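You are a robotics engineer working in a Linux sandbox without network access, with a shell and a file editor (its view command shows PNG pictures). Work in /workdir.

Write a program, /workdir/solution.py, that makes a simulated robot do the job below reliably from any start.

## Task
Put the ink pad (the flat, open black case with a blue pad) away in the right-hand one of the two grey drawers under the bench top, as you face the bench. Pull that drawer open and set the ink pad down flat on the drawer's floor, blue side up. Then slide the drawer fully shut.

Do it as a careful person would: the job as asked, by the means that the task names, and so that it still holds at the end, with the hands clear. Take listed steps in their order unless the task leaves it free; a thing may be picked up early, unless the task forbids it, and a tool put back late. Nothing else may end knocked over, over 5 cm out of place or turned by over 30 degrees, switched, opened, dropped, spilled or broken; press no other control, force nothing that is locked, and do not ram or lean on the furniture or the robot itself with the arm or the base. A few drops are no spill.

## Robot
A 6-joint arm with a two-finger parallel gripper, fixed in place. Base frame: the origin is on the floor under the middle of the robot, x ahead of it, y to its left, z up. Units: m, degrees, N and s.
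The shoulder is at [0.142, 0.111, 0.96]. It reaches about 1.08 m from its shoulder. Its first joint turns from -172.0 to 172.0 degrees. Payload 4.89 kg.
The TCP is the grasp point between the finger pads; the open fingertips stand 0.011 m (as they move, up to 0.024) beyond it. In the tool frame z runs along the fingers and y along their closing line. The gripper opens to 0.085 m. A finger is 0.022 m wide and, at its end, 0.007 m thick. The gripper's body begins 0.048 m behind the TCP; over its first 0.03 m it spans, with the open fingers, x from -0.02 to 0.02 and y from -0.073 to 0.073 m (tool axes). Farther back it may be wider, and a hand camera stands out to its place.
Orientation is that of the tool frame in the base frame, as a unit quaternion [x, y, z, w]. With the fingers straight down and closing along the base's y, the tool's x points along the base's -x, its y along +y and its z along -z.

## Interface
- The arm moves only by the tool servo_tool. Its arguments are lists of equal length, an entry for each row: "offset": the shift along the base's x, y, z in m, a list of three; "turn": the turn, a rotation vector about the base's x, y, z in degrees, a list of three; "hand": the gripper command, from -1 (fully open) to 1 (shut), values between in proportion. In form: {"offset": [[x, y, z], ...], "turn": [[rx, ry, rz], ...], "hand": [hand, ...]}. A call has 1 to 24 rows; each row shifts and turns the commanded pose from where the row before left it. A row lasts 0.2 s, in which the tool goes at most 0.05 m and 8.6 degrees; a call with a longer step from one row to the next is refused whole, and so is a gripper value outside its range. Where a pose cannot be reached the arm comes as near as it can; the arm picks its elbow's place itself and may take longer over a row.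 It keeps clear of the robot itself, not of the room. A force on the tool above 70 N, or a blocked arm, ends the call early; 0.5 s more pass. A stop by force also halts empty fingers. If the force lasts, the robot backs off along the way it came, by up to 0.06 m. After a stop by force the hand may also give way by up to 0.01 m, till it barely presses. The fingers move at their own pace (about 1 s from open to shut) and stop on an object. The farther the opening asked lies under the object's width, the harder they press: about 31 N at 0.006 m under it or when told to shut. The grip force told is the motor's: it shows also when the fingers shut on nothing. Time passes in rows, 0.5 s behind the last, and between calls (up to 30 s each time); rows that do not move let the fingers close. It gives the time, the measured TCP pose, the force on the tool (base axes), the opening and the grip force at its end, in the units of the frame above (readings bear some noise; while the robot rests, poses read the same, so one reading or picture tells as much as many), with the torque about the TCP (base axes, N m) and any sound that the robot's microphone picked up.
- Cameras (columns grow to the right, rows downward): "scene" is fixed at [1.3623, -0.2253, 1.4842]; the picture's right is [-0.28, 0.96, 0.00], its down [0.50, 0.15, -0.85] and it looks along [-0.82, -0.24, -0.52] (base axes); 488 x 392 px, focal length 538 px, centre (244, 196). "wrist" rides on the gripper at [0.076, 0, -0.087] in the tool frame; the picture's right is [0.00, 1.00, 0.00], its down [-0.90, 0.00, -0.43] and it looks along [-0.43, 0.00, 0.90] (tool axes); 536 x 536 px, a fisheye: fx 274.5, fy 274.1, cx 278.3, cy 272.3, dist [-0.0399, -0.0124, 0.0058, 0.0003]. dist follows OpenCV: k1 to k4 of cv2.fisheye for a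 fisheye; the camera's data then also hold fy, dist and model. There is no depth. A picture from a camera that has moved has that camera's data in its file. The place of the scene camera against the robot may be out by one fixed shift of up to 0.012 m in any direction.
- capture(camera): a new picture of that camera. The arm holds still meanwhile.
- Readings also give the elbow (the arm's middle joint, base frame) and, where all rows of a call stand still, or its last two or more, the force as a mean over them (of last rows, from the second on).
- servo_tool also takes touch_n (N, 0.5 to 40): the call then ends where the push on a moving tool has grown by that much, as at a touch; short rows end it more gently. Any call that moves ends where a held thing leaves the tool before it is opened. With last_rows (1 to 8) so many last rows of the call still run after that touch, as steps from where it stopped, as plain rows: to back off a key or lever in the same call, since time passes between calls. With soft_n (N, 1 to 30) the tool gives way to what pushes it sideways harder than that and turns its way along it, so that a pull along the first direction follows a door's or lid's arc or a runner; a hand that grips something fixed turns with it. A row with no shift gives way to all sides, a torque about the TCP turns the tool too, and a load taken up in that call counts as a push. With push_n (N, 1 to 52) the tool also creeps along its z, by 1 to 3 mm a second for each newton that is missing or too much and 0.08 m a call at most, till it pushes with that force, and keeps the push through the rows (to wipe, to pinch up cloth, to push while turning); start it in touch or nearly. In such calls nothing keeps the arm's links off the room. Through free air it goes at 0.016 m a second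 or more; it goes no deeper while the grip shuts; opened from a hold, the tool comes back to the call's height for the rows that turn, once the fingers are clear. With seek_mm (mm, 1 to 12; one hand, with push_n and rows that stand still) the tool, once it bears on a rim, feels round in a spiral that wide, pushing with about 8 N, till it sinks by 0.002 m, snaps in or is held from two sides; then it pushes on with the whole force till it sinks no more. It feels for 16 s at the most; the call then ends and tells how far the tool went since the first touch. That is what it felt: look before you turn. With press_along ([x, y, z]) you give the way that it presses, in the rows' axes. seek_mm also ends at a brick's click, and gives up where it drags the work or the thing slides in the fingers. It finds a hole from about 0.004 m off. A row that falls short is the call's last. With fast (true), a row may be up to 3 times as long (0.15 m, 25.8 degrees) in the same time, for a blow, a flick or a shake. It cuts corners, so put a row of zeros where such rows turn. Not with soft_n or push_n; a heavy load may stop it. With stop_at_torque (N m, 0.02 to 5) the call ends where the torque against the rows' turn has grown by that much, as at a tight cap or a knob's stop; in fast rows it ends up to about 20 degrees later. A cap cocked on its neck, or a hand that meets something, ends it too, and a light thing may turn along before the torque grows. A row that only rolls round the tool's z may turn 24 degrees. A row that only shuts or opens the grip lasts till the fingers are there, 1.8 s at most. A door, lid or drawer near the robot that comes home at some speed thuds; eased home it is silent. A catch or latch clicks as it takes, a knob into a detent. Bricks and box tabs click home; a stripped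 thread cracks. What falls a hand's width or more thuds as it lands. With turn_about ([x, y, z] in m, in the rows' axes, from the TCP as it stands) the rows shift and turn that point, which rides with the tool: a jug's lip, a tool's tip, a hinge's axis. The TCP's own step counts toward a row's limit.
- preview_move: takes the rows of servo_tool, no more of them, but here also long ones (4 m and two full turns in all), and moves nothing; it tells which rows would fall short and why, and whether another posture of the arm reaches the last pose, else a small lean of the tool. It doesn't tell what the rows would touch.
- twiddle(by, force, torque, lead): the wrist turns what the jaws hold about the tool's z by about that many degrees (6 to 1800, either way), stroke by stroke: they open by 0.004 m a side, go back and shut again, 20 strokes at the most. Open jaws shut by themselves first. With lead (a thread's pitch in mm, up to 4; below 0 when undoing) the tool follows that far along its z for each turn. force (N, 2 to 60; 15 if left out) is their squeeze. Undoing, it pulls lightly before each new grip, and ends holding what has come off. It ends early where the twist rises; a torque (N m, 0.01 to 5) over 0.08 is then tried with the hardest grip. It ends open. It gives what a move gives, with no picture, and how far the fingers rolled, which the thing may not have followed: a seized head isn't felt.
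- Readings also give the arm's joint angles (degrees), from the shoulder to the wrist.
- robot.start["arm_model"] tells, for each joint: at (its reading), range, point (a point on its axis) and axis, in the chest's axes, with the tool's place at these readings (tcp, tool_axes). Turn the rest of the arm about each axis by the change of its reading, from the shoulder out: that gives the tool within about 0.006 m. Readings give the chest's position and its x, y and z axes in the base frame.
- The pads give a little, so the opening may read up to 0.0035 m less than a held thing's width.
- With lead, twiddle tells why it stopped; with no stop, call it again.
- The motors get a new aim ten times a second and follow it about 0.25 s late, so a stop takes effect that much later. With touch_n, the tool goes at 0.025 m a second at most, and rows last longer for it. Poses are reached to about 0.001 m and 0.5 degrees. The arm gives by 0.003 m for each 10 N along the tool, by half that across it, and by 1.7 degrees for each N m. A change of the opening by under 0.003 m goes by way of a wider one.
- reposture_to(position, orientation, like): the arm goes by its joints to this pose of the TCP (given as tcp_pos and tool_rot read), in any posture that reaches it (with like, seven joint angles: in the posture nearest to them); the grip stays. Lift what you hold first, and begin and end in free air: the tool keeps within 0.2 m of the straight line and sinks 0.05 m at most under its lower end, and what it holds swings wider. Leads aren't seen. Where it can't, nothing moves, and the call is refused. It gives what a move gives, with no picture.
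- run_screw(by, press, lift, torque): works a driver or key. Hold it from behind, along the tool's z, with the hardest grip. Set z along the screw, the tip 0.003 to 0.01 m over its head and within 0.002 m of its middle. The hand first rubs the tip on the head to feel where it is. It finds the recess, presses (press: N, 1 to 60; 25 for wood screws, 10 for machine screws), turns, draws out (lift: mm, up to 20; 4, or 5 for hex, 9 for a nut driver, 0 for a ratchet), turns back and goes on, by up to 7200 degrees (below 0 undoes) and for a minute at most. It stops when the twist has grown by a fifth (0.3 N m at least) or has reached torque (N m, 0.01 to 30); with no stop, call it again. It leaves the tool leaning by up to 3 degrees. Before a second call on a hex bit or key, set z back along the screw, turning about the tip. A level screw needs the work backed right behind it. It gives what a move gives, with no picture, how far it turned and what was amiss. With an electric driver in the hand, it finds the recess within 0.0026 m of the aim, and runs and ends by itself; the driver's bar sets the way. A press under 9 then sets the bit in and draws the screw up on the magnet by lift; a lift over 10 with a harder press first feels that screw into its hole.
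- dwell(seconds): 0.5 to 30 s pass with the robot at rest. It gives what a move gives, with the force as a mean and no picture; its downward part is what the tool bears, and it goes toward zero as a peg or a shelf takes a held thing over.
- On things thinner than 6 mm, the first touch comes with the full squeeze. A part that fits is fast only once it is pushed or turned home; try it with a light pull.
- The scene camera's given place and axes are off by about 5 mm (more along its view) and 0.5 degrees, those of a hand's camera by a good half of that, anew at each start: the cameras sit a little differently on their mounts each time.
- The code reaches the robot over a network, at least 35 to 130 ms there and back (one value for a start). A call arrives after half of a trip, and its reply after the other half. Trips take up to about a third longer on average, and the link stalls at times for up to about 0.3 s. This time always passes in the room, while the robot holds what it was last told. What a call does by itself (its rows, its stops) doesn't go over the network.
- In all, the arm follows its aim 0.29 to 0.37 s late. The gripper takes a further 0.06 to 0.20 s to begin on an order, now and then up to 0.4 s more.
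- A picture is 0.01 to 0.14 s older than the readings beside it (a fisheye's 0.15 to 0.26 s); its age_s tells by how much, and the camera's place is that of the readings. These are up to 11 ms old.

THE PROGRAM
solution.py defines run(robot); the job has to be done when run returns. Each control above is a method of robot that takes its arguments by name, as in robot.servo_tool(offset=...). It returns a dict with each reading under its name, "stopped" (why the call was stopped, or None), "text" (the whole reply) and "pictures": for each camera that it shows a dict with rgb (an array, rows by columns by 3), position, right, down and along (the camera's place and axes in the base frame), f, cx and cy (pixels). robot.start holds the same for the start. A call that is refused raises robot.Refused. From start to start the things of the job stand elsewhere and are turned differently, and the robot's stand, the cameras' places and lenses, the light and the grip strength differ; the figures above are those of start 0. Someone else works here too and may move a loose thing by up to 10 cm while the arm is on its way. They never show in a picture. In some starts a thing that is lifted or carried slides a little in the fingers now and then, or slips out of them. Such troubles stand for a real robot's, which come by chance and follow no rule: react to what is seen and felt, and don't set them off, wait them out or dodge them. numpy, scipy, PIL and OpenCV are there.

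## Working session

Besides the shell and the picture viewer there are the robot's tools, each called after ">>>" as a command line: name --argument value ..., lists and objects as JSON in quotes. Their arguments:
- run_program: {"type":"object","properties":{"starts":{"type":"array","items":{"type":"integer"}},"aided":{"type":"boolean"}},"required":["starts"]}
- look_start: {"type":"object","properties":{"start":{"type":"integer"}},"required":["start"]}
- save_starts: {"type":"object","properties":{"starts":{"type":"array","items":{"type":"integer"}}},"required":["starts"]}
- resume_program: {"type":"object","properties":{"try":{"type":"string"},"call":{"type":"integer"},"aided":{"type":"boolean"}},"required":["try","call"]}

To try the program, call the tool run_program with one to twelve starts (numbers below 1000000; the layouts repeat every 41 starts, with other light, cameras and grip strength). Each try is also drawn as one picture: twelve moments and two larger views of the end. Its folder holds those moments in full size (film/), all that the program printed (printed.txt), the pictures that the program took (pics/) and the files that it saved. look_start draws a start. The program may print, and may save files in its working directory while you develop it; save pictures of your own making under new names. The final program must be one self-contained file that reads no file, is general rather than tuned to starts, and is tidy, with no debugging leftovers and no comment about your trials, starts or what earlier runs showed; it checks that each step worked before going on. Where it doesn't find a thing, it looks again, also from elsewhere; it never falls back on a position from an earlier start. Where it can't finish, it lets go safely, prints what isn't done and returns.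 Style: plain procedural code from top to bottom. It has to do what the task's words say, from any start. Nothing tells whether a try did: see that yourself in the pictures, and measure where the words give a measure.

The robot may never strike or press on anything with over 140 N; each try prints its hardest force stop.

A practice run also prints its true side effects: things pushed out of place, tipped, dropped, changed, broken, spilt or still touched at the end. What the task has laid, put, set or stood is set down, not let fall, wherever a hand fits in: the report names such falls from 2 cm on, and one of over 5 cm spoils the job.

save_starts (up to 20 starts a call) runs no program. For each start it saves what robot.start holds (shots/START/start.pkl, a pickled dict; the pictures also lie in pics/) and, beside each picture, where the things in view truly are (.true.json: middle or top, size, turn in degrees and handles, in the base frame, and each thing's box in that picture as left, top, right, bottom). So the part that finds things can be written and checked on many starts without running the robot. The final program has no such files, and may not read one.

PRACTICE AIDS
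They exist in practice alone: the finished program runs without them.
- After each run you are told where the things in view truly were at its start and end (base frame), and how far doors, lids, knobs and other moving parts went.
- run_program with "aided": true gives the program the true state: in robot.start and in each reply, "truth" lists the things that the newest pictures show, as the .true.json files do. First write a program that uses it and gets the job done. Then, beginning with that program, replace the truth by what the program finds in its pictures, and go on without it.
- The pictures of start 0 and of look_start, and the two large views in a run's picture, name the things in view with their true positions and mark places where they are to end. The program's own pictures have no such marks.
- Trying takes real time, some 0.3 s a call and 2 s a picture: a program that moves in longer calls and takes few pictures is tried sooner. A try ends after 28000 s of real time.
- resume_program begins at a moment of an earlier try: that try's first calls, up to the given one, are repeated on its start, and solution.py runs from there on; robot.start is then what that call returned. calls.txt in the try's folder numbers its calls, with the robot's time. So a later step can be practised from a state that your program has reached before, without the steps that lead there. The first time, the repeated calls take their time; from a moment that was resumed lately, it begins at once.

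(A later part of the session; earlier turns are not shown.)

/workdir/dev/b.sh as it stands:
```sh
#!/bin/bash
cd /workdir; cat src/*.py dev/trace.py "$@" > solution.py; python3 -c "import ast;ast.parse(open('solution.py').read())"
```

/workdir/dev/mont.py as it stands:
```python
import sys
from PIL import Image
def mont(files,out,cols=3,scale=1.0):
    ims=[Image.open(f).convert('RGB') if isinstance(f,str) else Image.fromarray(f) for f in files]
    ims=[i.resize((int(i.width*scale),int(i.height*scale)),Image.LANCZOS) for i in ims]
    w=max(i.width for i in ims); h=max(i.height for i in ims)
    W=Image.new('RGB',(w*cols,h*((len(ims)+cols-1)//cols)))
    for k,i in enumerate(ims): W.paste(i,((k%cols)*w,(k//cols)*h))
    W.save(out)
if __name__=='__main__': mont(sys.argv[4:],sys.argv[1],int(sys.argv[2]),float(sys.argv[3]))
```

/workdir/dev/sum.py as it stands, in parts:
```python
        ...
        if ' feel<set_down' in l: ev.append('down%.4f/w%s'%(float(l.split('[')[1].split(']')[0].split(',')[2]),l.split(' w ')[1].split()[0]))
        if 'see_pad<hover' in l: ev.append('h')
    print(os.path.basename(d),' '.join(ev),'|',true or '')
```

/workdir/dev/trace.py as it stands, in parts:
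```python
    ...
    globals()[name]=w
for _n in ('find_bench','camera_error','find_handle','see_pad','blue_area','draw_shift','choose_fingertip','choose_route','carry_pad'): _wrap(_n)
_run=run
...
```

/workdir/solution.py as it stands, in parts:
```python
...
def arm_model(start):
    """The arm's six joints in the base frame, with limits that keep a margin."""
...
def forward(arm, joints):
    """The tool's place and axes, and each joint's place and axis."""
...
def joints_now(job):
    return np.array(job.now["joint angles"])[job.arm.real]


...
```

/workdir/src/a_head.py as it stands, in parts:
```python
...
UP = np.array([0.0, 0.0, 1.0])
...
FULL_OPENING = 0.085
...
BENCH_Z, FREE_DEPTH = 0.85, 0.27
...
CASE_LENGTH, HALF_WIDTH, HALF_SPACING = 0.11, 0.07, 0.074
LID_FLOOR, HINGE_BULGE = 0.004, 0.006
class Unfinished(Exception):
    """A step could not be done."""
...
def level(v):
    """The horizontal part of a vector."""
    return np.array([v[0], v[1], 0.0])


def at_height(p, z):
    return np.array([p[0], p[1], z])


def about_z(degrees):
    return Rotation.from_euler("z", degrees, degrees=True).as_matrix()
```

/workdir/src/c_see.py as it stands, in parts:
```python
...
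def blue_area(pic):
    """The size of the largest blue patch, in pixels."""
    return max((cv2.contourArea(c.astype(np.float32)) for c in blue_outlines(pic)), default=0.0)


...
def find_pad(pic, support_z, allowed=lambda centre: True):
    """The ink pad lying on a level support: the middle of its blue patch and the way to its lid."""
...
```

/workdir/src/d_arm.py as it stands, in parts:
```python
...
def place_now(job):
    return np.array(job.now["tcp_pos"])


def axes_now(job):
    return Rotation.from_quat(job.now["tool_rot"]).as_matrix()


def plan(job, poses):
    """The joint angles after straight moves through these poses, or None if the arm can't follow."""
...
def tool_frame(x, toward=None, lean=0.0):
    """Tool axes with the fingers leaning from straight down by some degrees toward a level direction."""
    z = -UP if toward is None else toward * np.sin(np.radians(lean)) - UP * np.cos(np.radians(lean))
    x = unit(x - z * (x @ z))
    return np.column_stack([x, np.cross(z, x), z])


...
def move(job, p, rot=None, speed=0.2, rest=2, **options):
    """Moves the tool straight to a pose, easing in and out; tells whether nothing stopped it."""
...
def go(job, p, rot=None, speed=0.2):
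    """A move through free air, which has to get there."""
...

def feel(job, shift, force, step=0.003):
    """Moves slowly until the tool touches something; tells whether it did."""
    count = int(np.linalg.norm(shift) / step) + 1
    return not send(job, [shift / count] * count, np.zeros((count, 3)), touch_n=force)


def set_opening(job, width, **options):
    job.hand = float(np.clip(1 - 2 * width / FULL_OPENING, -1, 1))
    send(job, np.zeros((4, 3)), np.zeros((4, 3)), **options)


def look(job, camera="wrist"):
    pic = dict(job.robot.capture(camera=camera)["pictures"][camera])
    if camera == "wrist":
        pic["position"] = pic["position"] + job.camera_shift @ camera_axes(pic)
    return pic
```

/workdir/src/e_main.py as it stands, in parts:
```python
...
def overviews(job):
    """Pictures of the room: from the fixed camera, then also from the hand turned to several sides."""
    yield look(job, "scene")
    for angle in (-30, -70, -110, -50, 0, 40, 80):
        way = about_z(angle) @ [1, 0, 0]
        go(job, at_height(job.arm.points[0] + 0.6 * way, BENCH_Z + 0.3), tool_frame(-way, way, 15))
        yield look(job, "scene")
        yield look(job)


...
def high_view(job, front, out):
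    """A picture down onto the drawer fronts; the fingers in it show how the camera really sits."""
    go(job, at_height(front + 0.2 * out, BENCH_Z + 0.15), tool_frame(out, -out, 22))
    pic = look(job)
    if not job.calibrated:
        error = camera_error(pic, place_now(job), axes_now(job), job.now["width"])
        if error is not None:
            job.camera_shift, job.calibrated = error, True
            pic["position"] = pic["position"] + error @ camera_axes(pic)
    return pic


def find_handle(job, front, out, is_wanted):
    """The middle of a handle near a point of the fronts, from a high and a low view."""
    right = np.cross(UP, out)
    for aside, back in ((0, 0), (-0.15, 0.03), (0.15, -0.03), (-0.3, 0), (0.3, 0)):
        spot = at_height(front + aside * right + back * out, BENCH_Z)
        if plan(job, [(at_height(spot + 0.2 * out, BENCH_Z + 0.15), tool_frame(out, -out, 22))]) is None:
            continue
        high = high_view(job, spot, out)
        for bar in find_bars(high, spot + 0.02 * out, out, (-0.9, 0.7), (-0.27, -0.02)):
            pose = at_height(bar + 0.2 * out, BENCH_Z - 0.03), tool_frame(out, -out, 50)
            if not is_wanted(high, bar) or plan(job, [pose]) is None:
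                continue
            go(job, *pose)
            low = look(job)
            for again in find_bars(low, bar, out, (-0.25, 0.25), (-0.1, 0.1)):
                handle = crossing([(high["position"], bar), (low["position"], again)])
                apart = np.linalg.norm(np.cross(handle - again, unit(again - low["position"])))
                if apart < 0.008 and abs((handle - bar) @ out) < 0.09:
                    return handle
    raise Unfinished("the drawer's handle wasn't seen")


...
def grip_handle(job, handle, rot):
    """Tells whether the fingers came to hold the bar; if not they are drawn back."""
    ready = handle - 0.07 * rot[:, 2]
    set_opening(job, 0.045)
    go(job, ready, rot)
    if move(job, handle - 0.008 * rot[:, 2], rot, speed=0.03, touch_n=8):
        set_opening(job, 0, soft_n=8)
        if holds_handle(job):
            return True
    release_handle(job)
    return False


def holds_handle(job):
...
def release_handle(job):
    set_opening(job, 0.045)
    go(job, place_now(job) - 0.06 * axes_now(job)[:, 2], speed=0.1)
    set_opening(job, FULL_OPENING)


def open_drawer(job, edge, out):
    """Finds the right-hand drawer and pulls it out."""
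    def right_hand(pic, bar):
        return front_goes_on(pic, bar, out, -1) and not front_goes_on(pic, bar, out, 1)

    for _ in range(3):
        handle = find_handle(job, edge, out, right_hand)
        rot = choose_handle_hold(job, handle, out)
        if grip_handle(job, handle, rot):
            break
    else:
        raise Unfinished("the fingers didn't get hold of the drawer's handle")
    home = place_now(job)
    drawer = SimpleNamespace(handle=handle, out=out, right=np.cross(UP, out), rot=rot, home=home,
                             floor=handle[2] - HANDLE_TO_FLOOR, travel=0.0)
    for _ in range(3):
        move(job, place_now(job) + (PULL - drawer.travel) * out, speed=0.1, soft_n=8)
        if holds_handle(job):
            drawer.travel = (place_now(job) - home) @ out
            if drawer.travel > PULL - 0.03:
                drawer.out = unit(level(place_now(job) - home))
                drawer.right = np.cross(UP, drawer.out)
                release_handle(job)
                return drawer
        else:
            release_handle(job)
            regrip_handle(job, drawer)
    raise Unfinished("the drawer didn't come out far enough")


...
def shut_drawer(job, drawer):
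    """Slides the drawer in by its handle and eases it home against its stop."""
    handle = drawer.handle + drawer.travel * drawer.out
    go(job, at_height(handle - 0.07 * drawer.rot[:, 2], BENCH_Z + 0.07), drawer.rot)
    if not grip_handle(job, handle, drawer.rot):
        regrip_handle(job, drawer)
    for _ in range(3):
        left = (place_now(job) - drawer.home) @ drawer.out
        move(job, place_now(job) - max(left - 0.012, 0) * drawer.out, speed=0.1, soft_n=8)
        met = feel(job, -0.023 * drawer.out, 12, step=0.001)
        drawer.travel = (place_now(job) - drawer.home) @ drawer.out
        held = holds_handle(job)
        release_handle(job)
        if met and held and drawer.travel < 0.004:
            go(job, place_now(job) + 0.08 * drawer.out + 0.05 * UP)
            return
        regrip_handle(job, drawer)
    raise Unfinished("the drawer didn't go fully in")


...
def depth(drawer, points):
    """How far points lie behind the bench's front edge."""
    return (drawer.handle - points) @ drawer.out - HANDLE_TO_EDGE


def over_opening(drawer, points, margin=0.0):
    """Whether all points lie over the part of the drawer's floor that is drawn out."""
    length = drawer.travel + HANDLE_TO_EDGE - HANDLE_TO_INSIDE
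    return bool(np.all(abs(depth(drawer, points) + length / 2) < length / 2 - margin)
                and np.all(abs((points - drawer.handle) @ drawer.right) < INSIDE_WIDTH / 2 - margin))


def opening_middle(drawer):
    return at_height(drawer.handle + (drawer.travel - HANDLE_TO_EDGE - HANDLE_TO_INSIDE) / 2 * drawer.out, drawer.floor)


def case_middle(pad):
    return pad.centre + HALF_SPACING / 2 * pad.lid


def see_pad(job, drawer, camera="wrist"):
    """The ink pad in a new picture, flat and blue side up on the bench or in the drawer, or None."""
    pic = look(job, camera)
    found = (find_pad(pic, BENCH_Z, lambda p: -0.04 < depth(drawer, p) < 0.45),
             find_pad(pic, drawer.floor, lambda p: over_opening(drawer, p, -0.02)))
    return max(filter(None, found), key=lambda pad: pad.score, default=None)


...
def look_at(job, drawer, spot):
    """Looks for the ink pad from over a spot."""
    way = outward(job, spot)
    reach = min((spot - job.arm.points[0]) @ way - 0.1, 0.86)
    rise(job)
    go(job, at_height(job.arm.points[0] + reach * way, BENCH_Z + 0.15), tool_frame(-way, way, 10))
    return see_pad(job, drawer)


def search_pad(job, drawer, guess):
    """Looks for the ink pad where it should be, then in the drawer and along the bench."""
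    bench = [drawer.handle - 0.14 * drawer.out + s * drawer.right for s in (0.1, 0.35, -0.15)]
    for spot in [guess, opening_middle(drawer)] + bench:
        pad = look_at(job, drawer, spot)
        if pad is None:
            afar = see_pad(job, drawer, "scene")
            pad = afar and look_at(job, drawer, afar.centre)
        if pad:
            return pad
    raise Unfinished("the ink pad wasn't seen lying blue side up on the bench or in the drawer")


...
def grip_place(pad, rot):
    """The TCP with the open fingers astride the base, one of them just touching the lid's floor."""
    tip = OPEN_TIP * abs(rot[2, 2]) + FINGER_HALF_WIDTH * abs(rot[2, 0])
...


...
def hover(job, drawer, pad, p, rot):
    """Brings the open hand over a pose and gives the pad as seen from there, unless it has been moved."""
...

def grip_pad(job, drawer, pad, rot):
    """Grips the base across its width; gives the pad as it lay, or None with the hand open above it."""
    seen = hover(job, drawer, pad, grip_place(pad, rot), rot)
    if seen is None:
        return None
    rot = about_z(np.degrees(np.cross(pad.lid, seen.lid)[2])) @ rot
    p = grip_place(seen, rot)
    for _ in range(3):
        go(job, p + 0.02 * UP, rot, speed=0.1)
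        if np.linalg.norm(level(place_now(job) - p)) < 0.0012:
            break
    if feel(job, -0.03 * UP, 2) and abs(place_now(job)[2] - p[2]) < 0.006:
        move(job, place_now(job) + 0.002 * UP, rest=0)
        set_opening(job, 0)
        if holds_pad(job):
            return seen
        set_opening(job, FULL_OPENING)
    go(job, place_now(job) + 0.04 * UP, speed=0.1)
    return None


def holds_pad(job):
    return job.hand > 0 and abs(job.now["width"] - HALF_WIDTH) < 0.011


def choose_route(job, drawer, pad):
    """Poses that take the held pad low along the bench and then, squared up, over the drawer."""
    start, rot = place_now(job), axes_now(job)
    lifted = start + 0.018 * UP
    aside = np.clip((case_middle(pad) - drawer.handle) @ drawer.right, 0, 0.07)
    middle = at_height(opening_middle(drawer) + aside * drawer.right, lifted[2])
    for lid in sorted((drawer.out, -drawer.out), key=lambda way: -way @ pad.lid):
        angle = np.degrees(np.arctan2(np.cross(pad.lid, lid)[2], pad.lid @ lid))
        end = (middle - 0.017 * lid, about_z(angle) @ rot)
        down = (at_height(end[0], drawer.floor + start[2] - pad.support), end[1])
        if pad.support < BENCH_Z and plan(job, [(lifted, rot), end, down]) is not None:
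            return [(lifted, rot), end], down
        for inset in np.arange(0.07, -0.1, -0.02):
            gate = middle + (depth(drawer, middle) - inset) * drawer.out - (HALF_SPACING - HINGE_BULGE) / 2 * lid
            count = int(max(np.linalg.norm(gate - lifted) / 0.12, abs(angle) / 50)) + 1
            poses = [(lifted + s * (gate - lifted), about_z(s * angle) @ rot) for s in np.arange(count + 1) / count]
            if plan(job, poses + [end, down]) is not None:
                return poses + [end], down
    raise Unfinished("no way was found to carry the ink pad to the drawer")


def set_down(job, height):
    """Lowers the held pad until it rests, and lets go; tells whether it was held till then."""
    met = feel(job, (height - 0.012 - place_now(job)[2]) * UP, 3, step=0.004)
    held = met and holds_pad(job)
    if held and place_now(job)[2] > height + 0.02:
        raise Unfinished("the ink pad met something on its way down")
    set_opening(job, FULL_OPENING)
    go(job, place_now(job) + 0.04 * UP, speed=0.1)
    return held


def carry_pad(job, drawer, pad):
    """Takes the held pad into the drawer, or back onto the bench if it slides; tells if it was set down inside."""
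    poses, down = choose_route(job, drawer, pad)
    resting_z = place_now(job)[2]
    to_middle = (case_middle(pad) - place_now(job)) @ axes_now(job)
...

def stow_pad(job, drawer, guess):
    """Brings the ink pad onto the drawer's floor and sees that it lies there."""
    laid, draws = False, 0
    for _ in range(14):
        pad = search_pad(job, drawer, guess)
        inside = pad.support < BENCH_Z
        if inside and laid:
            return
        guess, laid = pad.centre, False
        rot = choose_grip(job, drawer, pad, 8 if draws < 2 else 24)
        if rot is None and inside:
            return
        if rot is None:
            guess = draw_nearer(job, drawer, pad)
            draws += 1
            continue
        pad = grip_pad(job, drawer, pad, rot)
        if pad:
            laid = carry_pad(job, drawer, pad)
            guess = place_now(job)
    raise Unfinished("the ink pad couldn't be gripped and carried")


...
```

View /workdir/runs/012_start33/film.png

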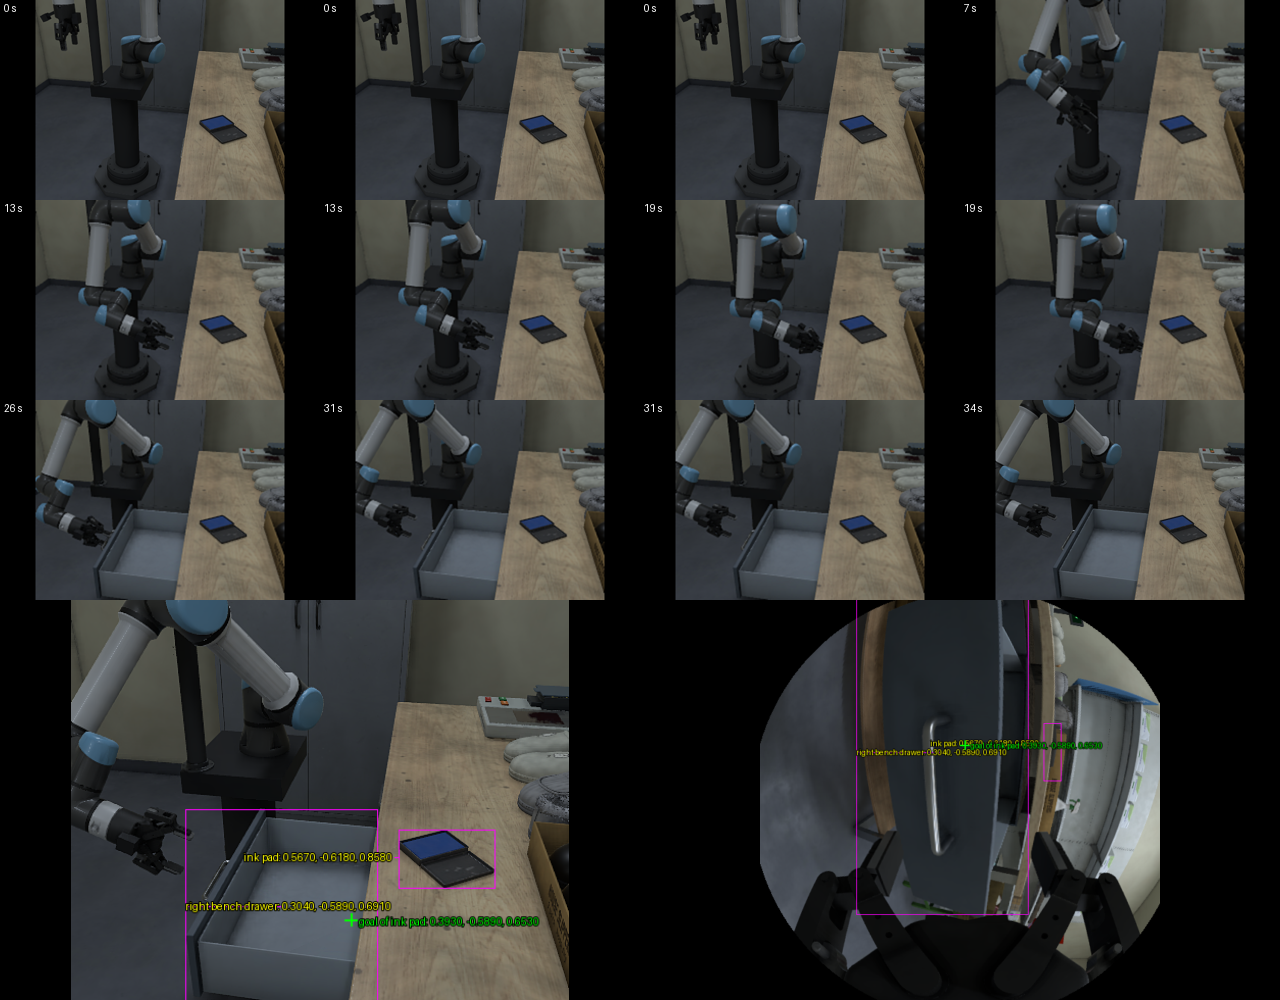

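```bash
cd /workdir; python3 - <<'E'
s=open('src/d_arm.py').read()
a=s.index("def go("); b=s.index("def feel(")
s=s[:a]+'''def go(job, p, rot=None, speed=0.2, must_arrive=True):
    """A move through free air."""
    for _ in range(2):
        if not move(job, p, rot, speed):
            raise Unfinished("the hand met something on its way")
        if np.linalg.norm(place_now(job) - p) < 0.01 or not must_arrive:
            return
    raise Unfinished("the arm can't reach a place that it needs")


'''+s[b:]
open('src/d_arm.py','w').write(s)

s=open('src/e_main.py').read()
s=s.replace('''    for angle in (-30, -70, -110, -50, 0, 40, 80):
        way = about_z(angle) @ [1, 0, 0]
        go(job, at_height(job.arm.points[0] + 0.6 * way, BENCH_Z + 0.3), tool_frame(-way, way, 15))
''','''    for angle in (-20, -55, -90, -40, 10, 50, 90):
        way = about_z(angle) @ [1, 0, 0]
        go(job, at_height(job.arm.points[0] + 0.6 * way, BENCH_Z + 0.3), tool_frame(-way, way, 15), must_arrive=False)
''')
s=s.replace("tool_frame(out, -out, 22))\n    pic = look(job)","tool_frame(out, -out, 22), must_arrive=False)\n    pic = look(job)")
s=s.replace("            go(job, *pose)\n            low = look(job)","            go(job, *pose, must_arrive=False)\n            low = look(job)")
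s=s.replace("tool_frame(-way, way, 10))\n","tool_frame(-way, way, 10), must_arrive=False)\n")
s=s.replace('''                release_handle(job)
                return drawer
''','''                release_handle(job)
                go(job, *over_handle(drawer))
                return drawer
''')
s=s.replace('''def open_drawer(''','''def over_handle(drawer):
    """A pose with the hand steep and clear above the open drawer's handle."""
    p = drawer.handle + (drawer.travel + 0.02) * drawer.out
    return at_height(p, BENCH_Z + 0.08), tool_frame(drawer.rot[:, 0], -drawer.out, 20)


def open_drawer(''')
s=s.replace('''    handle = drawer.handle + drawer.travel * drawer.out
    go(job, at_height(handle - 0.07 * drawer.rot[:, 2], BENCH_Z + 0.07), drawer.rot)
    if not grip_handle(job, handle, drawer.rot):''','''    go(job, *over_handle(drawer))
    if not grip_handle(job, drawer.handle + drawer.travel * drawer.out, drawer.rot):''')
s=s.replace('''             find_pad(pic, drawer.floor, lambda p: over_opening(drawer, p, -0.02)))''','''             find_pad(pic, drawer.floor, lambda p: over_opening(drawer, p) or over_opening(drawer, p + 0.1 * drawer.out)))''')
s=s.replace('''def see_pad(job, drawer, camera="wrist"):
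    """The ink pad in a new picture, flat and blue side up on the bench or in the drawer, or None."""
    pic = look(job, camera)
''','''def see_pad(pic, drawer):
    """The ink pad in a picture, flat and blue side up on the bench or in the drawer, or None."""
''')
s=s.replace('see_pad(job, drawer, "scene")','see_pad(look(job, "scene"), drawer)').replace('see_pad(job, drawer)','see_pad(look(job), drawer)')
a=s.index("def grip_pad("); b=s.index("def choose_route(")
s=s[:a]+'''def holds_pad(job):
    return job.hand > 0 and abs(job.now["width"] - HALF_WIDTH) < 0.011


def leave_pad(job):
    """Opens the hand and lifts it off the pad; fingers that have lost it lift first, so as not to brush it."""
    if holds_pad(job):
        set_opening(job, FULL_OPENING)
    go(job, place_now(job) + 0.04 * UP, speed=0.1)
    if job.hand > 0:
        set_opening(job, FULL_OPENING)


def grip_pad(job, drawer, pad, rot):
    """Grips the base across its width; gives the pad as it is held, or None with the hand open above it."""
    seen = hover(job, drawer, pad, grip_place(pad, rot), rot)
    if seen is None:
        return None
    rot = about_z(np.degrees(np.cross(pad.lid, seen.lid)[2])) @ rot
    p = grip_place(seen, rot)
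    for _ in range(3):
        go(job, p + 0.02 * UP, rot, speed=0.1)
        if np.linalg.norm(level(place_now(job) - p)) < 0.0012:
            break
    if feel(job, -0.03 * UP, 2) and abs(place_now(job)[2] - p[2]) < 0.006:
        move(job, place_now(job) + 0.002 * UP, rest=0)
        set_opening(job, 0)
        pic = look(job)
        held = see_pad(pic, drawer)
        if holds_pad(job) and held and np.linalg.norm(held.centre - seen.centre) < 0.012:
            seen.area, seen.width = blue_area(pic), job.now["width"]
            return seen
    leave_pad(job)
    return None


def has_slid(job, pad):
    """Whether the held pad sits otherwise in the fingers than when they gripped it."""
    return abs(job.now["width"] - pad.width) > 0.002 or abs(blue_area(look(job)) / pad.area - 1) > 0.03


'''+s[b:]
a=s.index("def set_down("); b=s.index("def stow_pad(")
s=s[:a]+'''def carry_to(job, p, rot, speed):
    """Moves the held pad; tells whether it is still held."""
    arrived = move(job, p, rot, speed, rest=0)
    if not holds_pad(job) or (not arrived and "left the tool" in job.now["stopped"]):
        leave_pad(job)
        return False
    if not arrived:
        raise Unfinished("the ink pad met something on its way")
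    return True


def set_down(job, height):
    """Lowers the held pad until it rests, and lets go; tells whether it was held till then."""
    met = feel(job, (height - 0.012 - place_now(job)[2]) * UP, 3, step=0.004)
    held = met and holds_pad(job)
    if held and place_now(job)[2] > height + 0.025:
        raise Unfinished("the ink pad met something on its way down")
    leave_pad(job)
    return held


def carry_pad(job, drawer, pad):
    """Takes the held pad into the drawer, or back onto the bench if it slides; tells if it was set down inside."""
    over_bench, over_drawer, resting = choose_route(job, drawer, pad)
    start_z = place_now(job)[2]
    to_middle = (case_middle(pad) - place_now(job)) @ axes_now(job)
    refuge = None
    for p, rot in over_bench:
        if not carry_to(job, p, rot, 0.15):
            return False
        if refuge is None or depth(drawer, p + rot @ to_middle) > 0.055:
            refuge = (p, rot)
        if has_slid(job, pad):
            if refuge[0] is p or carry_to(job, *refuge, 0.15):
                set_down(job, start_z)
            return False
    return all(carry_to(job, p, rot, 0.2) for p, rot in over_drawer) and set_down(job, resting)


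'''+s[b:]
a=s.index("def choose_route("); b=s.index("def carry_to(")
s=s[:a]+'''def choose_route(job, drawer, pad):
    """Poses low along the bench, poses squared up over the drawer, and the TCP's height with the pad on its floor."""
    start, rot = place_now(job), axes_now(job)
    lifted = start + 0.018 * UP
    resting = drawer.floor + start[2] - pad.support
    aside = np.clip((case_middle(pad) - drawer.handle) @ drawer.right, 0, 0.07)
    middle = at_height(opening_middle(drawer) + aside * drawer.right, lifted[2])
    for lid in sorted((drawer.out, -drawer.out), key=lambda way: -way @ pad.lid):
        angle = np.degrees(np.arctan2(np.cross(pad.lid, lid)[2], pad.lid @ lid))
        end, square = middle - 0.017 * lid, about_z(angle) @ rot
        if pad.support < BENCH_Z and plan(job, [(lifted, rot), (end, square)]) is not None:
            return [], [(lifted, rot), (end, square)], resting
        over_drawer = [(end, square), (at_height(end, resting + 0.025), square)]
        for inset in np.arange(0.07, -0.1, -0.02):
            gate = middle + (depth(drawer, middle) - inset) * drawer.out - (HALF_SPACING - HINGE_BULGE) / 2 * lid
            count = int(max(np.linalg.norm(gate - lifted) / 0.12, abs(angle) / 50)) + 1
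            over_bench = [(lifted + s * (gate - lifted), about_z(s * angle) @ rot) for s in np.arange(count + 1) / count]
            if pad.support == BENCH_Z and plan(job, over_bench + over_drawer) is not None:
                return over_bench, over_drawer, resting
    raise Unfinished("no way was found to carry the ink pad to the drawer")


'''+s[b:]
open('src/e_main.py','w').write(s)
E
sed -i "s/'blue_area',/'blue_area','has_slid',/" dev/trace.py
sed -i "s/        if 'see_pad<hover' in l: ev.append('h')/        if ' hover<' in l and 'PIC' in l: ev.append('h')\n        if '= has_slid True' in l: ev.append('SLID')/" dev/sum.py
dev/b.sh
```

```text
(no output)
```

>>> run_program --starts '[33,74,4,6,9,10,11,12,13,14,15,17]' --aided true

```text
start 33: the program ran to its end; ended at 35 s after 17 calls; force stops 0; side effects: none; picture: runs/013_start33/film.png
truly, at the start (base frame, m): right bench drawer middle [0.622, -0.589, 0.691], slid to 0.0 (shut 0.0, open 0.38); ink pad middle [0.567, -0.618, 0.858], turned -145.0 degrees
truly, at the end (base frame, m): right bench drawer middle [0.305, -0.589, 0.691], slid to 0.3175 (shut 0.0, open 0.38); ink pad middle [0.567, -0.618, 0.858], turned -145.0 degrees; right bench drawer inside top [0.393, -0.589, 0.653], turned -90.0 degrees
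truly, parts that move: right bench drawer slides from 0 (shut) to 380 (open) mm: 0 at the start, 0 to 317.5 on the way, 317.5 at the end
Not done: open the drawer, set the ink pad down in it, shut the drawer (the arm can't reach a place that it needs).

start 74: the program ran to its end; ended at 34 s after 17 calls; force stops 0; side effects: none; picture: runs/013_start74/film.png
truly, at the start (base frame, m): right bench drawer middle [0.622, -0.589, 0.691], slid to 0.0 (shut 0.0, open 0.38); ink pad middle [0.567, -0.618, 0.858], turned -145.0 degrees
truly, at the end (base frame, m): right bench drawer middle [0.303, -0.589, 0.691], slid to 0.3192 (shut 0.0, open 0.38); ink pad middle [0.567, -0.618, 0.858], turned -145.0 degrees; right bench drawer inside top [0.392, -0.589, 0.653], turned -90.0 degrees
truly, parts that move: right bench drawer slides from 0 (shut) to 380 (open) mm: 0 at the start, 0 to 319.2 on the way, 319.2 at the end
Not done: open the drawer, set the ink pad down in it, shut the drawer (the arm can't reach a place that it needs).

start 4: the program ran to its end; ended at 100 s after 47 calls; force stops 0; side effects: none; picture: runs/013_start4/film.png
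truly, at the start (base frame, m): right bench drawer middle [0.611, -0.822, 0.691], slid to 0.0 (shut 0.0, open 0.38); ink pad middle [0.508, -0.742, 0.858], turned 8.0 degrees
truly, at the end (base frame, m): right bench drawer middle [0.611, -0.822, 0.691], slid to 0.0 (shut 0.0, open 0.38)
truly, parts that move: right bench drawer slides from 0 (shut) to 380 (open) mm: 0 at the start, 0 to 319 on the way, 0 at the end
Done: the ink pad lies in the right-hand drawer, and the drawer is shut.

start 6: the program ran to its end; ended at 134 s after 64 calls; force stops 0; side effects: none; picture: runs/013_start6/film.png
truly, at the start (base frame, m): right bench drawer middle [0.661, -0.822, 0.691], slid to 0.0 (shut 0.0, open 0.38); ink pad middle [0.617, -0.783, 0.858], turned -168.0 degrees
truly, at the end (base frame, m): right bench drawer middle [0.661, -0.822, 0.691], slid to -0.0 (shut 0.0, open 0.38)
truly, parts that move: right bench drawer slides from 0 (shut) to 380 (open) mm: 0 at the start, 0 to 320.1 on the way, -0 at the end
Done: the ink pad lies in the right-hand drawer, and the drawer is shut.

start 9: the program ran to its end; ended at 91 s after 47 calls; force stops 0; side effects: none; picture: runs/013_start9/film.png
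truly, at the start (base frame, m): right bench drawer middle [0.611, -0.822, 0.691], slid to 0.0 (shut 0.0, open 0.38); ink pad middle [0.46, -0.742, 0.858], turned -179.0 degrees
truly, at the end (base frame, m): right bench drawer middle [0.611, -0.505, 0.691], slid to 0.3177 (shut 0.0, open 0.38); ink pad middle [0.513, -0.744, 0.858], turned 179.0 degrees; right bench drawer inside top [0.612, -0.593, 0.653], turned 180.0 degrees; right-foot black cat slipper middle [0.565, -1.07, 0.894], turned -178.0 degrees; left-foot black cat slipper middle [0.447, -1.07, 0.894], turned 179.0 degrees; right-foot grey fur-lined slipper middle [0.719, -1.07, 0.896], turned 14.0 degrees; delivery tray middle [0.385, -1.075, 0.885], turned -180.0 degrees; right-foot pink corduroy mule middle [0.327, -1.07, 0.891], turned -179.0 degrees
truly, parts that move: right bench drawer slides from 0 (shut) to 380 (open) mm: 0 at the start, 0 to 317.7 on the way, 317.7 at the end
Not done: set the ink pad down in it, shut the drawer (the hand met something on its way).

start 10: the program ran to its end; ended at 128 s after 60 calls; force stops 0; side effects: none; picture: runs/013_start10/film.png
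truly, at the start (base frame, m): right bench drawer middle [0.611, -0.822, 0.691], slid to 0.0 (shut 0.0, open 0.38); ink pad middle [0.529, -0.765, 0.858], turned 69.0 degrees
truly, at the end (base frame, m): right bench drawer middle [0.611, -0.822, 0.691], slid to 0.0 (shut 0.0, open 0.38)
truly, parts that move: right bench drawer slides from 0 (shut) to 380 (open) mm: 0 at the start, 0 to 319.1 on the way, 0 at the end
Done: the ink pad lies in the right-hand drawer, and the drawer is shut.

start 11: the program ran to its end; ended at 135 s after 67 calls; force stops 0; side effects: none; picture: runs/013_start11/film.png
truly, at the start (base frame, m): right bench drawer middle [0.561, -0.822, 0.691], slid to 0.0 (shut 0.0, open 0.38); ink pad middle [0.401, -0.759, 0.858], turned -116.0 degrees
truly, at the end (base frame, m): right bench drawer middle [0.561, -0.822, 0.691], slid to 0.0 (shut 0.0, open 0.38)
truly, parts that move: right bench drawer slides from 0 (shut) to 380 (open) mm: 0 at the start, 0 to 318.5 on the way, 0 at the end
Done: the ink pad lies in the right-hand drawer, and the drawer is shut.

start 12: the program ran to its end; ended at 106 s after 47 calls; force stops 0; side effects: none; picture: runs/013_start12/film.png
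truly, at the start (base frame, m): right bench drawer middle [0.943, -0.149, 0.691], slid to 0.0 (shut 0.0, open 0.38); ink pad middle [0.799, -0.218, 0.858], turned 15.0 degrees
truly, at the end (base frame, m): right bench drawer middle [0.943, -0.149, 0.691], slid to -0.0 (shut 0.0, open 0.38)
truly, parts that move: right bench drawer slides from 0 (shut) to 380 (open) mm: 0 at the start, 0 to 317.5 on the way, -0 at the end
Done: the ink pad lies in the right-hand drawer, and the drawer is shut.

start 13: the program ran to its end; ended at 105 s after 49 calls; force stops 0; side effects: none; picture: runs/013_start13/film.png
truly, at the start (base frame, m): right bench drawer middle [0.561, -0.772, 0.691], slid to 0.0 (shut 0.0, open 0.38); ink pad middle [0.472, -0.652, 0.858], turned 59.0 degrees
truly, at the end (base frame, m): right bench drawer middle [0.561, -0.772, 0.691], slid to 0.0 (shut 0.0, open 0.38)
truly, parts that move: right bench drawer slides from 0 (shut) to 380 (open) mm: 0 at the start, 0 to 318.8 on the way, 0 at the end
Done: the ink pad lies in the right-hand drawer, and the drawer is shut.

start 14: the program ran to its end; ended at 137 s after 67 calls; force stops 0; side effects: none; picture: runs/013_start14/film.png
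truly, at the start (base frame, m): right bench drawer middle [0.611, -0.873, 0.691], slid to 0.0 (shut 0.0, open 0.38); ink pad middle [0.442, -0.844, 0.858], turned -177.0 degrees
truly, at the end (base frame, m): right bench drawer middle [0.611, -0.873, 0.691], slid to -0.0 (shut 0.0, open 0.38)
truly, parts that move: right bench drawer slides from 0 (shut) to 380 (open) mm: 0 at the start, 0 to 318.7 on the way, -0 at the end
Done: the ink pad lies in the right-hand drawer, and the drawer is shut.

start 15: the program ran to its end; ended at 131 s after 64 calls; force stops 0; side effects: none; picture: runs/013_start15/film.png
truly, at the start (base frame, m): right bench drawer middle [0.611, -0.822, 0.691], slid to 0.0 (shut 0.0, open 0.38); ink pad middle [0.519, -0.807, 0.858], turned 161.0 degrees
truly, at the end (base frame, m): right bench drawer middle [0.611, -0.822, 0.691], slid to -0.0 (shut 0.0, open 0.38)
truly, parts that move: right bench drawer slides from 0 (shut) to 380 (open) mm: 0 at the start, 0 to 319.7 on the way, -0 at the end
Done: the ink pad lies in the right-hand drawer, and the drawer is shut.

start 17: the program ran to its end; ended at 128 s after 60 calls; force stops 0; side effects: none; picture: runs/013_start17/film.png
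truly, at the start (base frame, m): right bench drawer middle [0.611, -0.873, 0.691], slid to 0.0 (shut 0.0, open 0.38); ink pad middle [0.44, -0.83, 0.858], turned 82.0 degrees
truly, at the end (base frame, m): right bench drawer middle [0.611, -0.873, 0.691], slid to -0.0 (shut 0.0, open 0.38)
truly, parts that move: right bench drawer slides from 0 (shut) to 380 (open) mm: 0 at the start, 0 to 319.1 on the way, -0 at the end
Done: the ink pad lies in the right-hand drawer, and the drawer is shut.
```

```bash
cd /workdir; python3 dev/sum.py 013; cut -c1-260 runs/013_start33/trace.txt | tail -5; cut -c1-200 runs/013_start9/trace.txt | tail -32; grep -h 'left the tool' runs/013_start9/calls.txt | head -2; tail -8 runs/013_start9/calls.txt | cut -c1-300
```

```text
013_start4 w0.0097 h z0.8656 w0.0761 down0.6722/w0.0761 carry:True w0.0096 |  blue [ 0.541 -0.521  0.661] lid [-0.  1.] tilt 0
013_start6 w0.0096 DRAG0.08 h h h z0.8646 w0.0761 down0.6713/w0.0761 carry:True w0.0098 |  blue [ 0.593 -0.478  0.661] lid [ 0. -1.] tilt 0
013_start9 w0.0093 h z0.8648 w0.076 SLID down0.8685/w0.076 carry:False h z0.8646 w0.0758 LEFT@44 LEFT@45 |  blue [ 0.4604 -0.709   0.874 ] lid [ 0.02 -1.  ] tilt 0
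013_start10 w0.0095 DRAG0.06 h h z0.8646 w0.076 down0.6716/w0.076 carry:True w0.0096 |  blue [ 0.542 -0.517  0.661] lid [-0.  1.] tilt 0
013_start11 w0.0098 h z0.8649 w0.0762 SLID down0.8686/w0.0762 carry:False h z0.8648 w0.076 down0.6713/w0.076 carry:True w0.0097 |  blue [ 0.492 -0.485  0.661] lid [ 0. -1.] tilt 0
013_start12 w0.0096 h z0.8645 w0.0761 down0.6716/w0.0761 carry:True w0.0097 |  blue [0.6792 0.0128 0.661 ] lid [-0.71  0.71] tilt 0
013_start13 w0.0097 h z0.8647 w0.0761 down0.6718/w0.0761 carry:True w0.0099 |  blue [ 0.49  -0.469  0.661] lid [-0.  1.] tilt 0
013_start14 w0.0095 h z0.8656 w0.076 SLID down0.8753/w0.0728 carry:False h z0.8647 w0.076 down0.6713/w0.076 carry:True w0.0097 |  blue [ 0.544 -0.534  0.661] lid [-0. -1.] tilt 0
013_start15 w0.0095 h z0.8656 w0.0762 SLID down0.8692/w0.0762 carry:False h z0.8652 w0.0761 down0.6726/w0.0761 carry:True w0.0097 |  blue [ 0.541 -0.483  0.661] lid [-0. -1.] tilt 0
013_start17 w0.0099 DRAG0.07 h h z0.8647 w0.0762 down0.6714/w0.0762 carry:True w0.0097 shut_drawer:thud |  blue [ 0.536 -0.57   0.661] lid [-0.  1.] tilt 0
013_start33 w0.0097 REACH@14 REACH@15 REACH@17 |  blue [ 0.5458 -0.5877  0.858 ] lid [ 0.57 -0.82] tilt 0
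013_start74 w0.0093 REACH@14 REACH@15 REACH@17 |  blue [ 0.5458 -0.5877  0.858 ] lid [ 0.57 -0.82] tilt 0
13 set_opening<release_handle t 30.1 [0.0394, -0.5886, 0.7553] F [-0.1, 0.1, 0.0] w 0.0852 J [-125, 50, 91, 85, 39, -63]  
14 go<open_drawer t 31.2 [0.0436, -0.5878, 0.7714] F [-0.2, -0.1, 0.9] w 0.0852 J [-124, 46, 94, 90, 40, -58]  {'out of reach, approached as far as the arm can': "row 2 (row 2: the arm would meet the robot's body; short by 0.018 m and 5.0 degrees)"}
15 go<open_drawer t 32.2 [0.0434, -0.5879, 0.7713] F [-0.2, 1.4, -0.1] w 0.0852 J [-124, 46, 94, 90, 40, -58]  {'out of reach, approached as far as the arm can': "row 1 (row 1: the arm would meet the robot's body; short by 0.011 m and 3.0 degrees)"}
16 set_opening<let_go t 33.7 [0.0434, -0.5879, 0.7714] F [-0.2, -0.1, 0.3] w 0.0852 J [-124, 46, 94, 90, 40, -58]  
17 feel<let_go t 34.6 [0.0433, -0.588, 0.7723] F [0.1, -0.2, -0.5] w 0.0852 J [-124, 46, 94, 89, 40, -58]  {'out of reach, approached as far as the arm can': "row 1 (row 1: the arm would meet the robot's body; short by 0.004 m and 0.0 degrees)"}
26 has_slid<carry_pad PIC wrist TRUE blue [ 0.4594 -0.706   0.874 ] lid [ 0.02 -1.  ] tilt 0
   = blue_area 28774.5 (0.01s)
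   = has_slid True (0.02s)
27 feel<set_down t 55.5 [0.4597, -0.7091, 0.8685] F [-0.7, -0.3, 0.6] w 0.076 J [-70, 50, 57, 107, 90, -70] stopped in row 7: the force on the tool changed by as much a 
28 set_opening<leave_pad t 57.5 [0.4597, -0.7091, 0.8685] F [0.0, 0.2, 0.1] w 0.0854 J [-70, 50, 56, 107, 89, -71]  
29 go<leave_pad t 59.6 [0.4591, -0.7083, 0.9084] F [-0.2, -0.4, -0.2] w 0.0854 J [-70, 48, 54, 103, 89, -71]  
   = carry_pad False (0.06s)
30 go<rise t 61.4 [0.4543, -0.7, 0.9295] F [0.2, 0.1, -0.3] w 0.0854 J [-70, 46, 55, 101, 89, -71]  
31 go<look_at t 64.6 [0.4105, -0.6221, 0.9992] F [0.3, 0.2, 0.2] w 0.0854 J [-72, 26, 81, 117, 88, -11]  
32 look_at<search_pad PIC wrist TRUE blue [ 0.4594 -0.706   0.858 ] lid [ 0.02 -1.  ] tilt 0
   = see_pad namespace(centre=array([ 0.4596, -0.7074, 0.8645]), lid=array([ 0.0136, -0.9999, 0. ]), support=0.85, score=np.float64(0.5670922984743493)) (0.02s)
33 go<hover t 68.0 [0.4597, -0.7087, 0.9304] F [0.1, -0.1, 0.1] w 0.0854 J [-70, 48, 52, 100, 90, -71]  
34 go<hover t 69.7 [0.4589, -0.711, 0.9102] F [0.1, -0.2, 0.0] w 0.0854 J [-70, 49, 53, 102, 90, -71]  
35 hover<grip_pad PIC wrist TRUE blue [ 0.4594 -0.706   0.858 ] lid [ 0.02 -1.  ] tilt 0
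   = see_pad namespace(centre=array([ 0.4604, -0.7084, 0.8645]), lid=array([ 0.0165, -0.9999, 0. ]), support=0.85, score=np.float64(0.5078854926708819)) (0.02s)
36 go<grip_pad t 71.9 [0.4616, -0.711, 0.8844] F [-0.1, -0.2, -0.2] w 0.0854 J [-70, 50, 55, 105, 90, -70]  
37 go<grip_pad t 73.6 [0.4607, -0.7117, 0.8856] F [-0.1, -0.1, 0.0] w 0.0854 J [-70, 50, 54, 105, 90, -71]  
38 feel<grip_pad t 76.3 [0.4609, -0.712, 0.8646] F [0.0, 1.1, 0.7] w 0.0854 J [-70, 51, 56, 107, 90, -71] stopped in row 10: the force on the tool changed by as much  
39 grip_pad<stow_pad t 77.6 [0.4595, -0.7122, 0.8665] F [0.2, -0.6, -0.7] w 0.0854 J [-70, 51, 56, 107, 90, -71]  
40 set_opening<grip_pad t 79.6 [0.4596, -0.7123, 0.8685] F [-0.1, 0.1, 3.4] w 0.0758 J [-70, 51, 56, 107, 90, -71]  
41 grip_pad<stow_pad PIC wrist TRUE blue [ 0.4604 -0.709   0.858 ] lid [ 0.02 -1.  ] tilt 0
   = see_pad namespace(centre=array([ 0.4599, -0.7098, 0.8645]), lid=array([ 0.012 , -0.9999, 0. ]), support=0.85, score=np.float64(0.48892760683073766)) (0.02s)
   = blue_area 29223.0 (0.00s)
   = choose_route 2 (0.03s)
42 carry_to<carry_pad t 81.1 [0.4604, -0.7116, 0.8846] F [-0.8, 0.0, -0.8] w 0.0758 J [-70, 50, 55, 105, 90, -71]  
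43 has_slid<carry_pad PIC wrist TRUE blue [ 0.4604 -0.709   0.874 ] lid [ 0.02 -1.  ] tilt 0
   = blue_area 28838.0 (0.00s)
   = has_slid False (0.02s)
44 carry_to<carry_pad t 83.7 [0.5404, -0.674, 0.8898] F [0.8, 1.8, 4.6] w 0.0001 J [-63, 51, 51, 103, 89, -63] stopped in row 5: the held thing left the tool; the commande 
45 go<leave_pad t 84.9 [0.5401, -0.6737, 0.8954] F [-0.7, -0.5, -0.3] w 0.0001 J [-63, 51, 50, 102, 89, -63] stopped in row 4: the held thing left the tool; the commande 
46 set_opening<let_go t 87.1 [0.5403, -0.6737, 0.8968] F [-0.0, 0.1, -0.1] w 0.0348 J [-63, 51, 50, 102, 89, -63]  
47 feel<let_go t 91.3 [0.5402, -0.6734, 0.9762] F [0.9, -0.7, -0.4] w 0.0348 J [-63, 49, 42, 92, 89, -63]  
40 79.6 s servo_tool
41 79.7 s capture
42 81.1 s servo_tool
43 81.3 s capture
44 83.7 s servo_tool
45 84.9 s servo_tool
46 87.1 s servo_tool
47 91.3 s servo_tool
```

```bash
cd /workdir; for s in 9 11 14 15 4 12 13 10; do echo $s $(grep -h -E 'blue_area|has_slid [TF]' runs/013_start$s/trace.txt | awk '{print $3}'); done; python3 dev/mont.py dev/v.png 4 0.7 $(ls runs/013_start9/pics/*wrist.png | tail -6) $(ls runs/013_start9/film/* | tail -2); ls runs/013_start9/film
```

```text
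9 29722.5 28774.5 True 29223.0 28838.0 False
11 28359.0 27812.5 False 27520.0 False 27470.0 True 27048.5 27514.0 False 27504.0 False
14 26558.5 26089.5 False 26069.0 False 24687.5 True 27151.0 27541.5 False 27582.5 False
15 29910.5 28889.0 True 29995.0 29456.5 False 29409.5 False
4 27355.0 27024.0 False 27113.0 False
12 29203.5 29688.0 False 28873.5 False
13 29245.5 28733.0 False 28620.0 False 28781.0 False
10 26849.5 27531.0 False 27517.0 False 27554.0 False
00_0s.png
01_0s.png
02_14s.png
03_20s.png
04_35s.png
05_42s.png
06_56s.png
07_61s.png
08_74s.png
09_80s.png
10_91s.png
11_91s.png
```

View /workdir/dev/v.png

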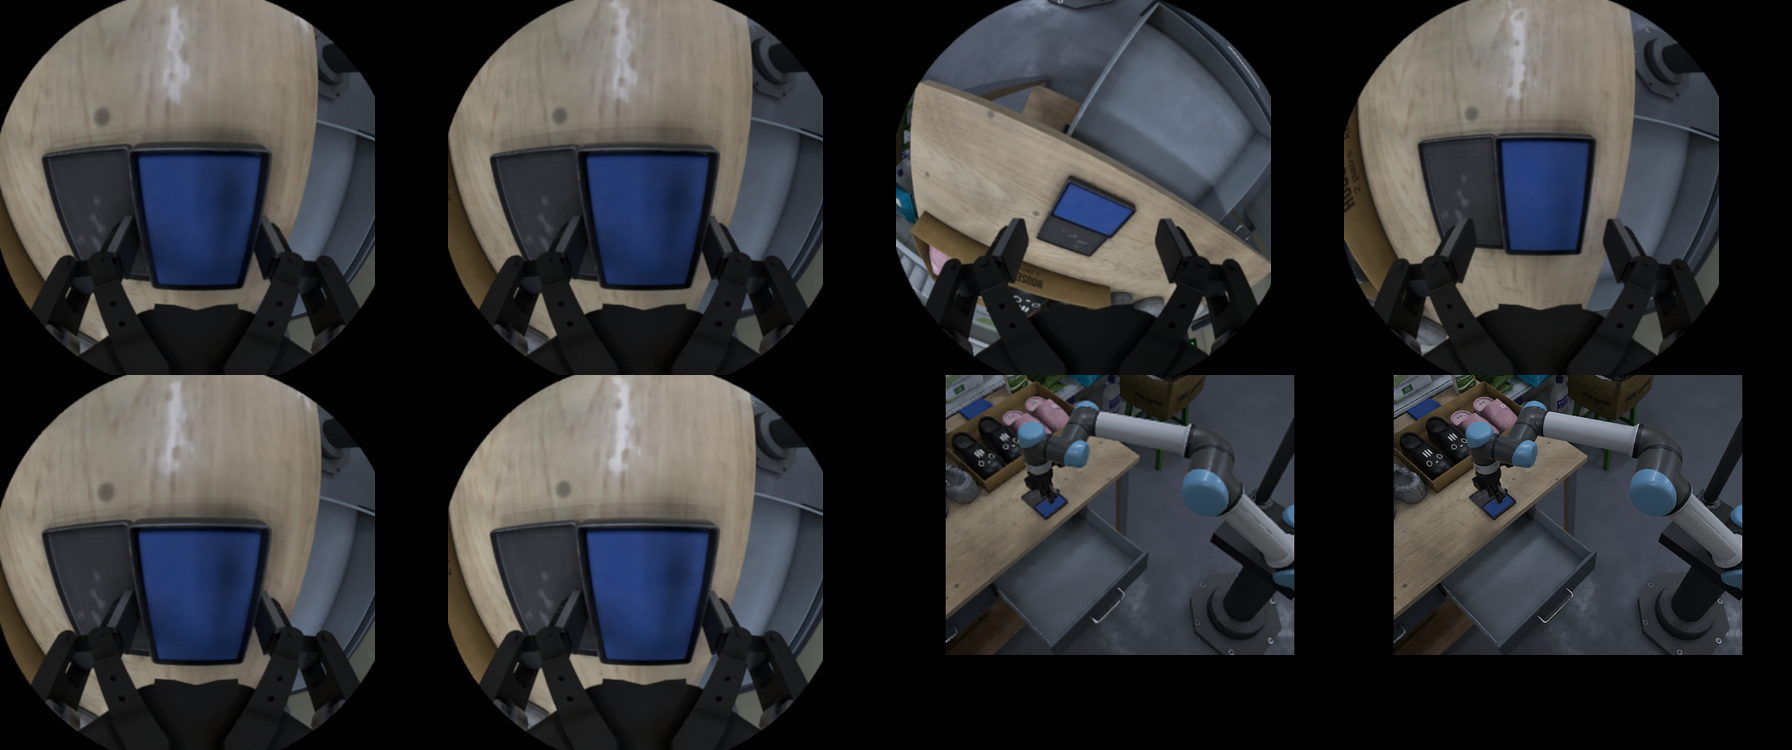

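```bash
cd /workdir; cat > dev/e6.py <<'E'

def run(robot):
    job=SimpleNamespace(robot=robot,arm=arm_model(robot.start),now=robot.start,hand=-1.0,camera_shift=np.zeros(3))
    q0=joints_now(job)
    for sgn in (-1,1):
      for j2 in (0,15,30,40,45,50,60):
        qs=[q0,np.array([sgn*20,j2,90,90+j2,90,-30.]),np.array([sgn*60,j2,90,90+j2,90,-30.])]+[np.array([sgn*a,j2,90,90+j2,90,-30.]) for a in np.arange(100,160,3)]
        P=[forward(job.arm,q)[:2] for q in qs]
        off=[(b[0]-a[0]).tolist() for a,b in zip(P,P[1:])]; tr=[Rotation.from_matrix(b[1]@a[1].T).as_rotvec(degrees=True).tolist() for a,b in zip(P,P[1:])]
        try:
            r=robot.preview_move(offset=off,turn=tr,hand=[-1]*len(off))
            t=r['text']; import re
            m=re.search(r'row (\d+)',t)
            print(sgn,j2,'J1',qs[int(m.group(1))][0] if m else None,t[:110].replace('\n',' '))
            if j2==0 and sgn<0: print({k:str(v)[:300] for k,v in r.items()})
        except robot.Refused as e: print('ref',e)
E
cat src/*.py dev/e6.py > solution.py
```

```text
(no output)
```

>>> run_program --starts '[33]' --aided true

```text
start 33: the program ran to its end; ended at 1 s after 14 calls; force stops 0; side effects: none; picture: runs/014_start33/film.png
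truly, at the start (base frame, m): right bench drawer middle [0.622, -0.589, 0.691], slid to 0.0 (shut 0.0, open 0.38); ink pad middle [0.567, -0.618, 0.858], turned -145.0 degrees
truly, at the end (base frame, m): right bench drawer middle [0.622, -0.589, 0.691], slid to 0.0 (shut 0.0, open 0.38); ink pad middle [0.567, -0.618, 0.858], turned -145.0 degrees
truly, parts that move: right bench drawer slides from 0 (shut) to 380 (open) mm: 0 at the start, 0 to 0 on the way, 0 at the end
-1 0 J1 -118.0 would fall short: row 9, 10, 11, 12, 13, 14, 15, 16, 17, 18, 19, 20, 21, 22 (row 9: the arm would meet the rob
{'stopped': 'None', 'text': "would fall short: row 9, 10, 11, 12, 13, 14, 15, 16, 17, 18, 19, 20, 21, 22 (row 9: the arm would meet the robot's body; short by 0.027 m and 3.0 degrees; another posture of the arm reaches the last pose)", 'would fall short': "row 9, 10, 11, 12, 13, 14, 15, 16, 17, 18, 19, 20, 21, 22 (row 9: the arm would meet the robot's body; short by 0.027 m and 3.0 degrees; another posture of the arm reaches the last pose)", 'truth': "[{'name': 'right bench drawer', 'centre': [0.622, -0.589, 0.691], 'handles': [[0.423, -0.589, 0.73]], 'moves': 'slides', 'axis': [-1.0, 0.0, 0.0], 'now': 0.0, 'shut_open': [0.0, 0.38]}, {'name': 'ink pad', 'centre': [0.567, -0.618, 0.858], 'size': [0.11, 0.144, 0.016], 'yaw': -145.0, 'tilt': 0, 'foo", 'pictures': '{}'}
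-1 15 J1 -112.0 would fall short: row 7, 8, 9, 10, 11, 12, 13, 14, 15, 16, 17, 18, 19, 20, 21, 22 (row 7: the arm would meet t
-1 30 J1 -115.0 would fall short: row 8, 9, 10, 11, 12, 13, 14, 15, 16, 17, 18, 19, 20, 21, 22 (row 8: the arm would meet the 
-1 40 J1 -118.0 would fall short: row 9, 10, 11, 12, 13, 14, 15, 16, 17, 18, 19, 20, 21, 22 (row 9: the arm would meet the rob
-1 45 J1 -124.0 would fall short: row 11, 12, 13, 14, 15, 16, 17, 18, 19, 20, 21, 22 (row 11: the arm would meet the robot's b
-1 50 J1 None every row is in reach
-1 60 J1 None every row is in reach
1 0 J1 20.0 would fall short: row 1, 2, 3, 4, 5, 6, 7, 8, 9, 10, 11, 12, 13, 14, 15, 16, 17, 18, 19, 20, 21, 22 (row 1: th
1 15 J1 20.0 would fall short: row 1, 2, 3, 4, 5, 6, 7, 8, 9, 10, 11, 12, 13, 14, 15, 16, 17, 18, 19, 20, 21, 22 (row 1: th
1 30 J1 20.0 would fall short: row 1, 2, 3, 4, 5, 6, 7, 8, 9, 10, 11, 12, 13, 14, 15, 16, 17, 18, 19, 20, 21, 22 (row 1: th
1 40 J1 20.0 would fall short: row 1, 2, 3, 4, 5, 6, 7, 8, 9, 10, 11, 12, 13, 14, 15, 16, 17, 18, 19, 20, 21, 22 (row 1: th
1 45 J1 20.0 would fall short: row 1, 2, 3, 4, 5, 6, 7, 8, 9, 10, 11, 12, 13, 14, 15, 16, 17, 18, 19, 20, 21, 22 (row 1: th
1 50 J1 20.0 would fall short: row 1, 2, 3, 4, 5, 6, 7, 8, 9, 10, 11, 12, 13, 14, 15, 16, 17, 18, 19, 20, 21, 22 (row 1: th
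1 60 J1 20.0 would fall short: row 1, 2, 3, 4, 5, 6, 7, 8, 9, 10, 11, 12, 13, 14, 15, 16, 17, 18, 19, 20, 21, 22 (row 1: th
```

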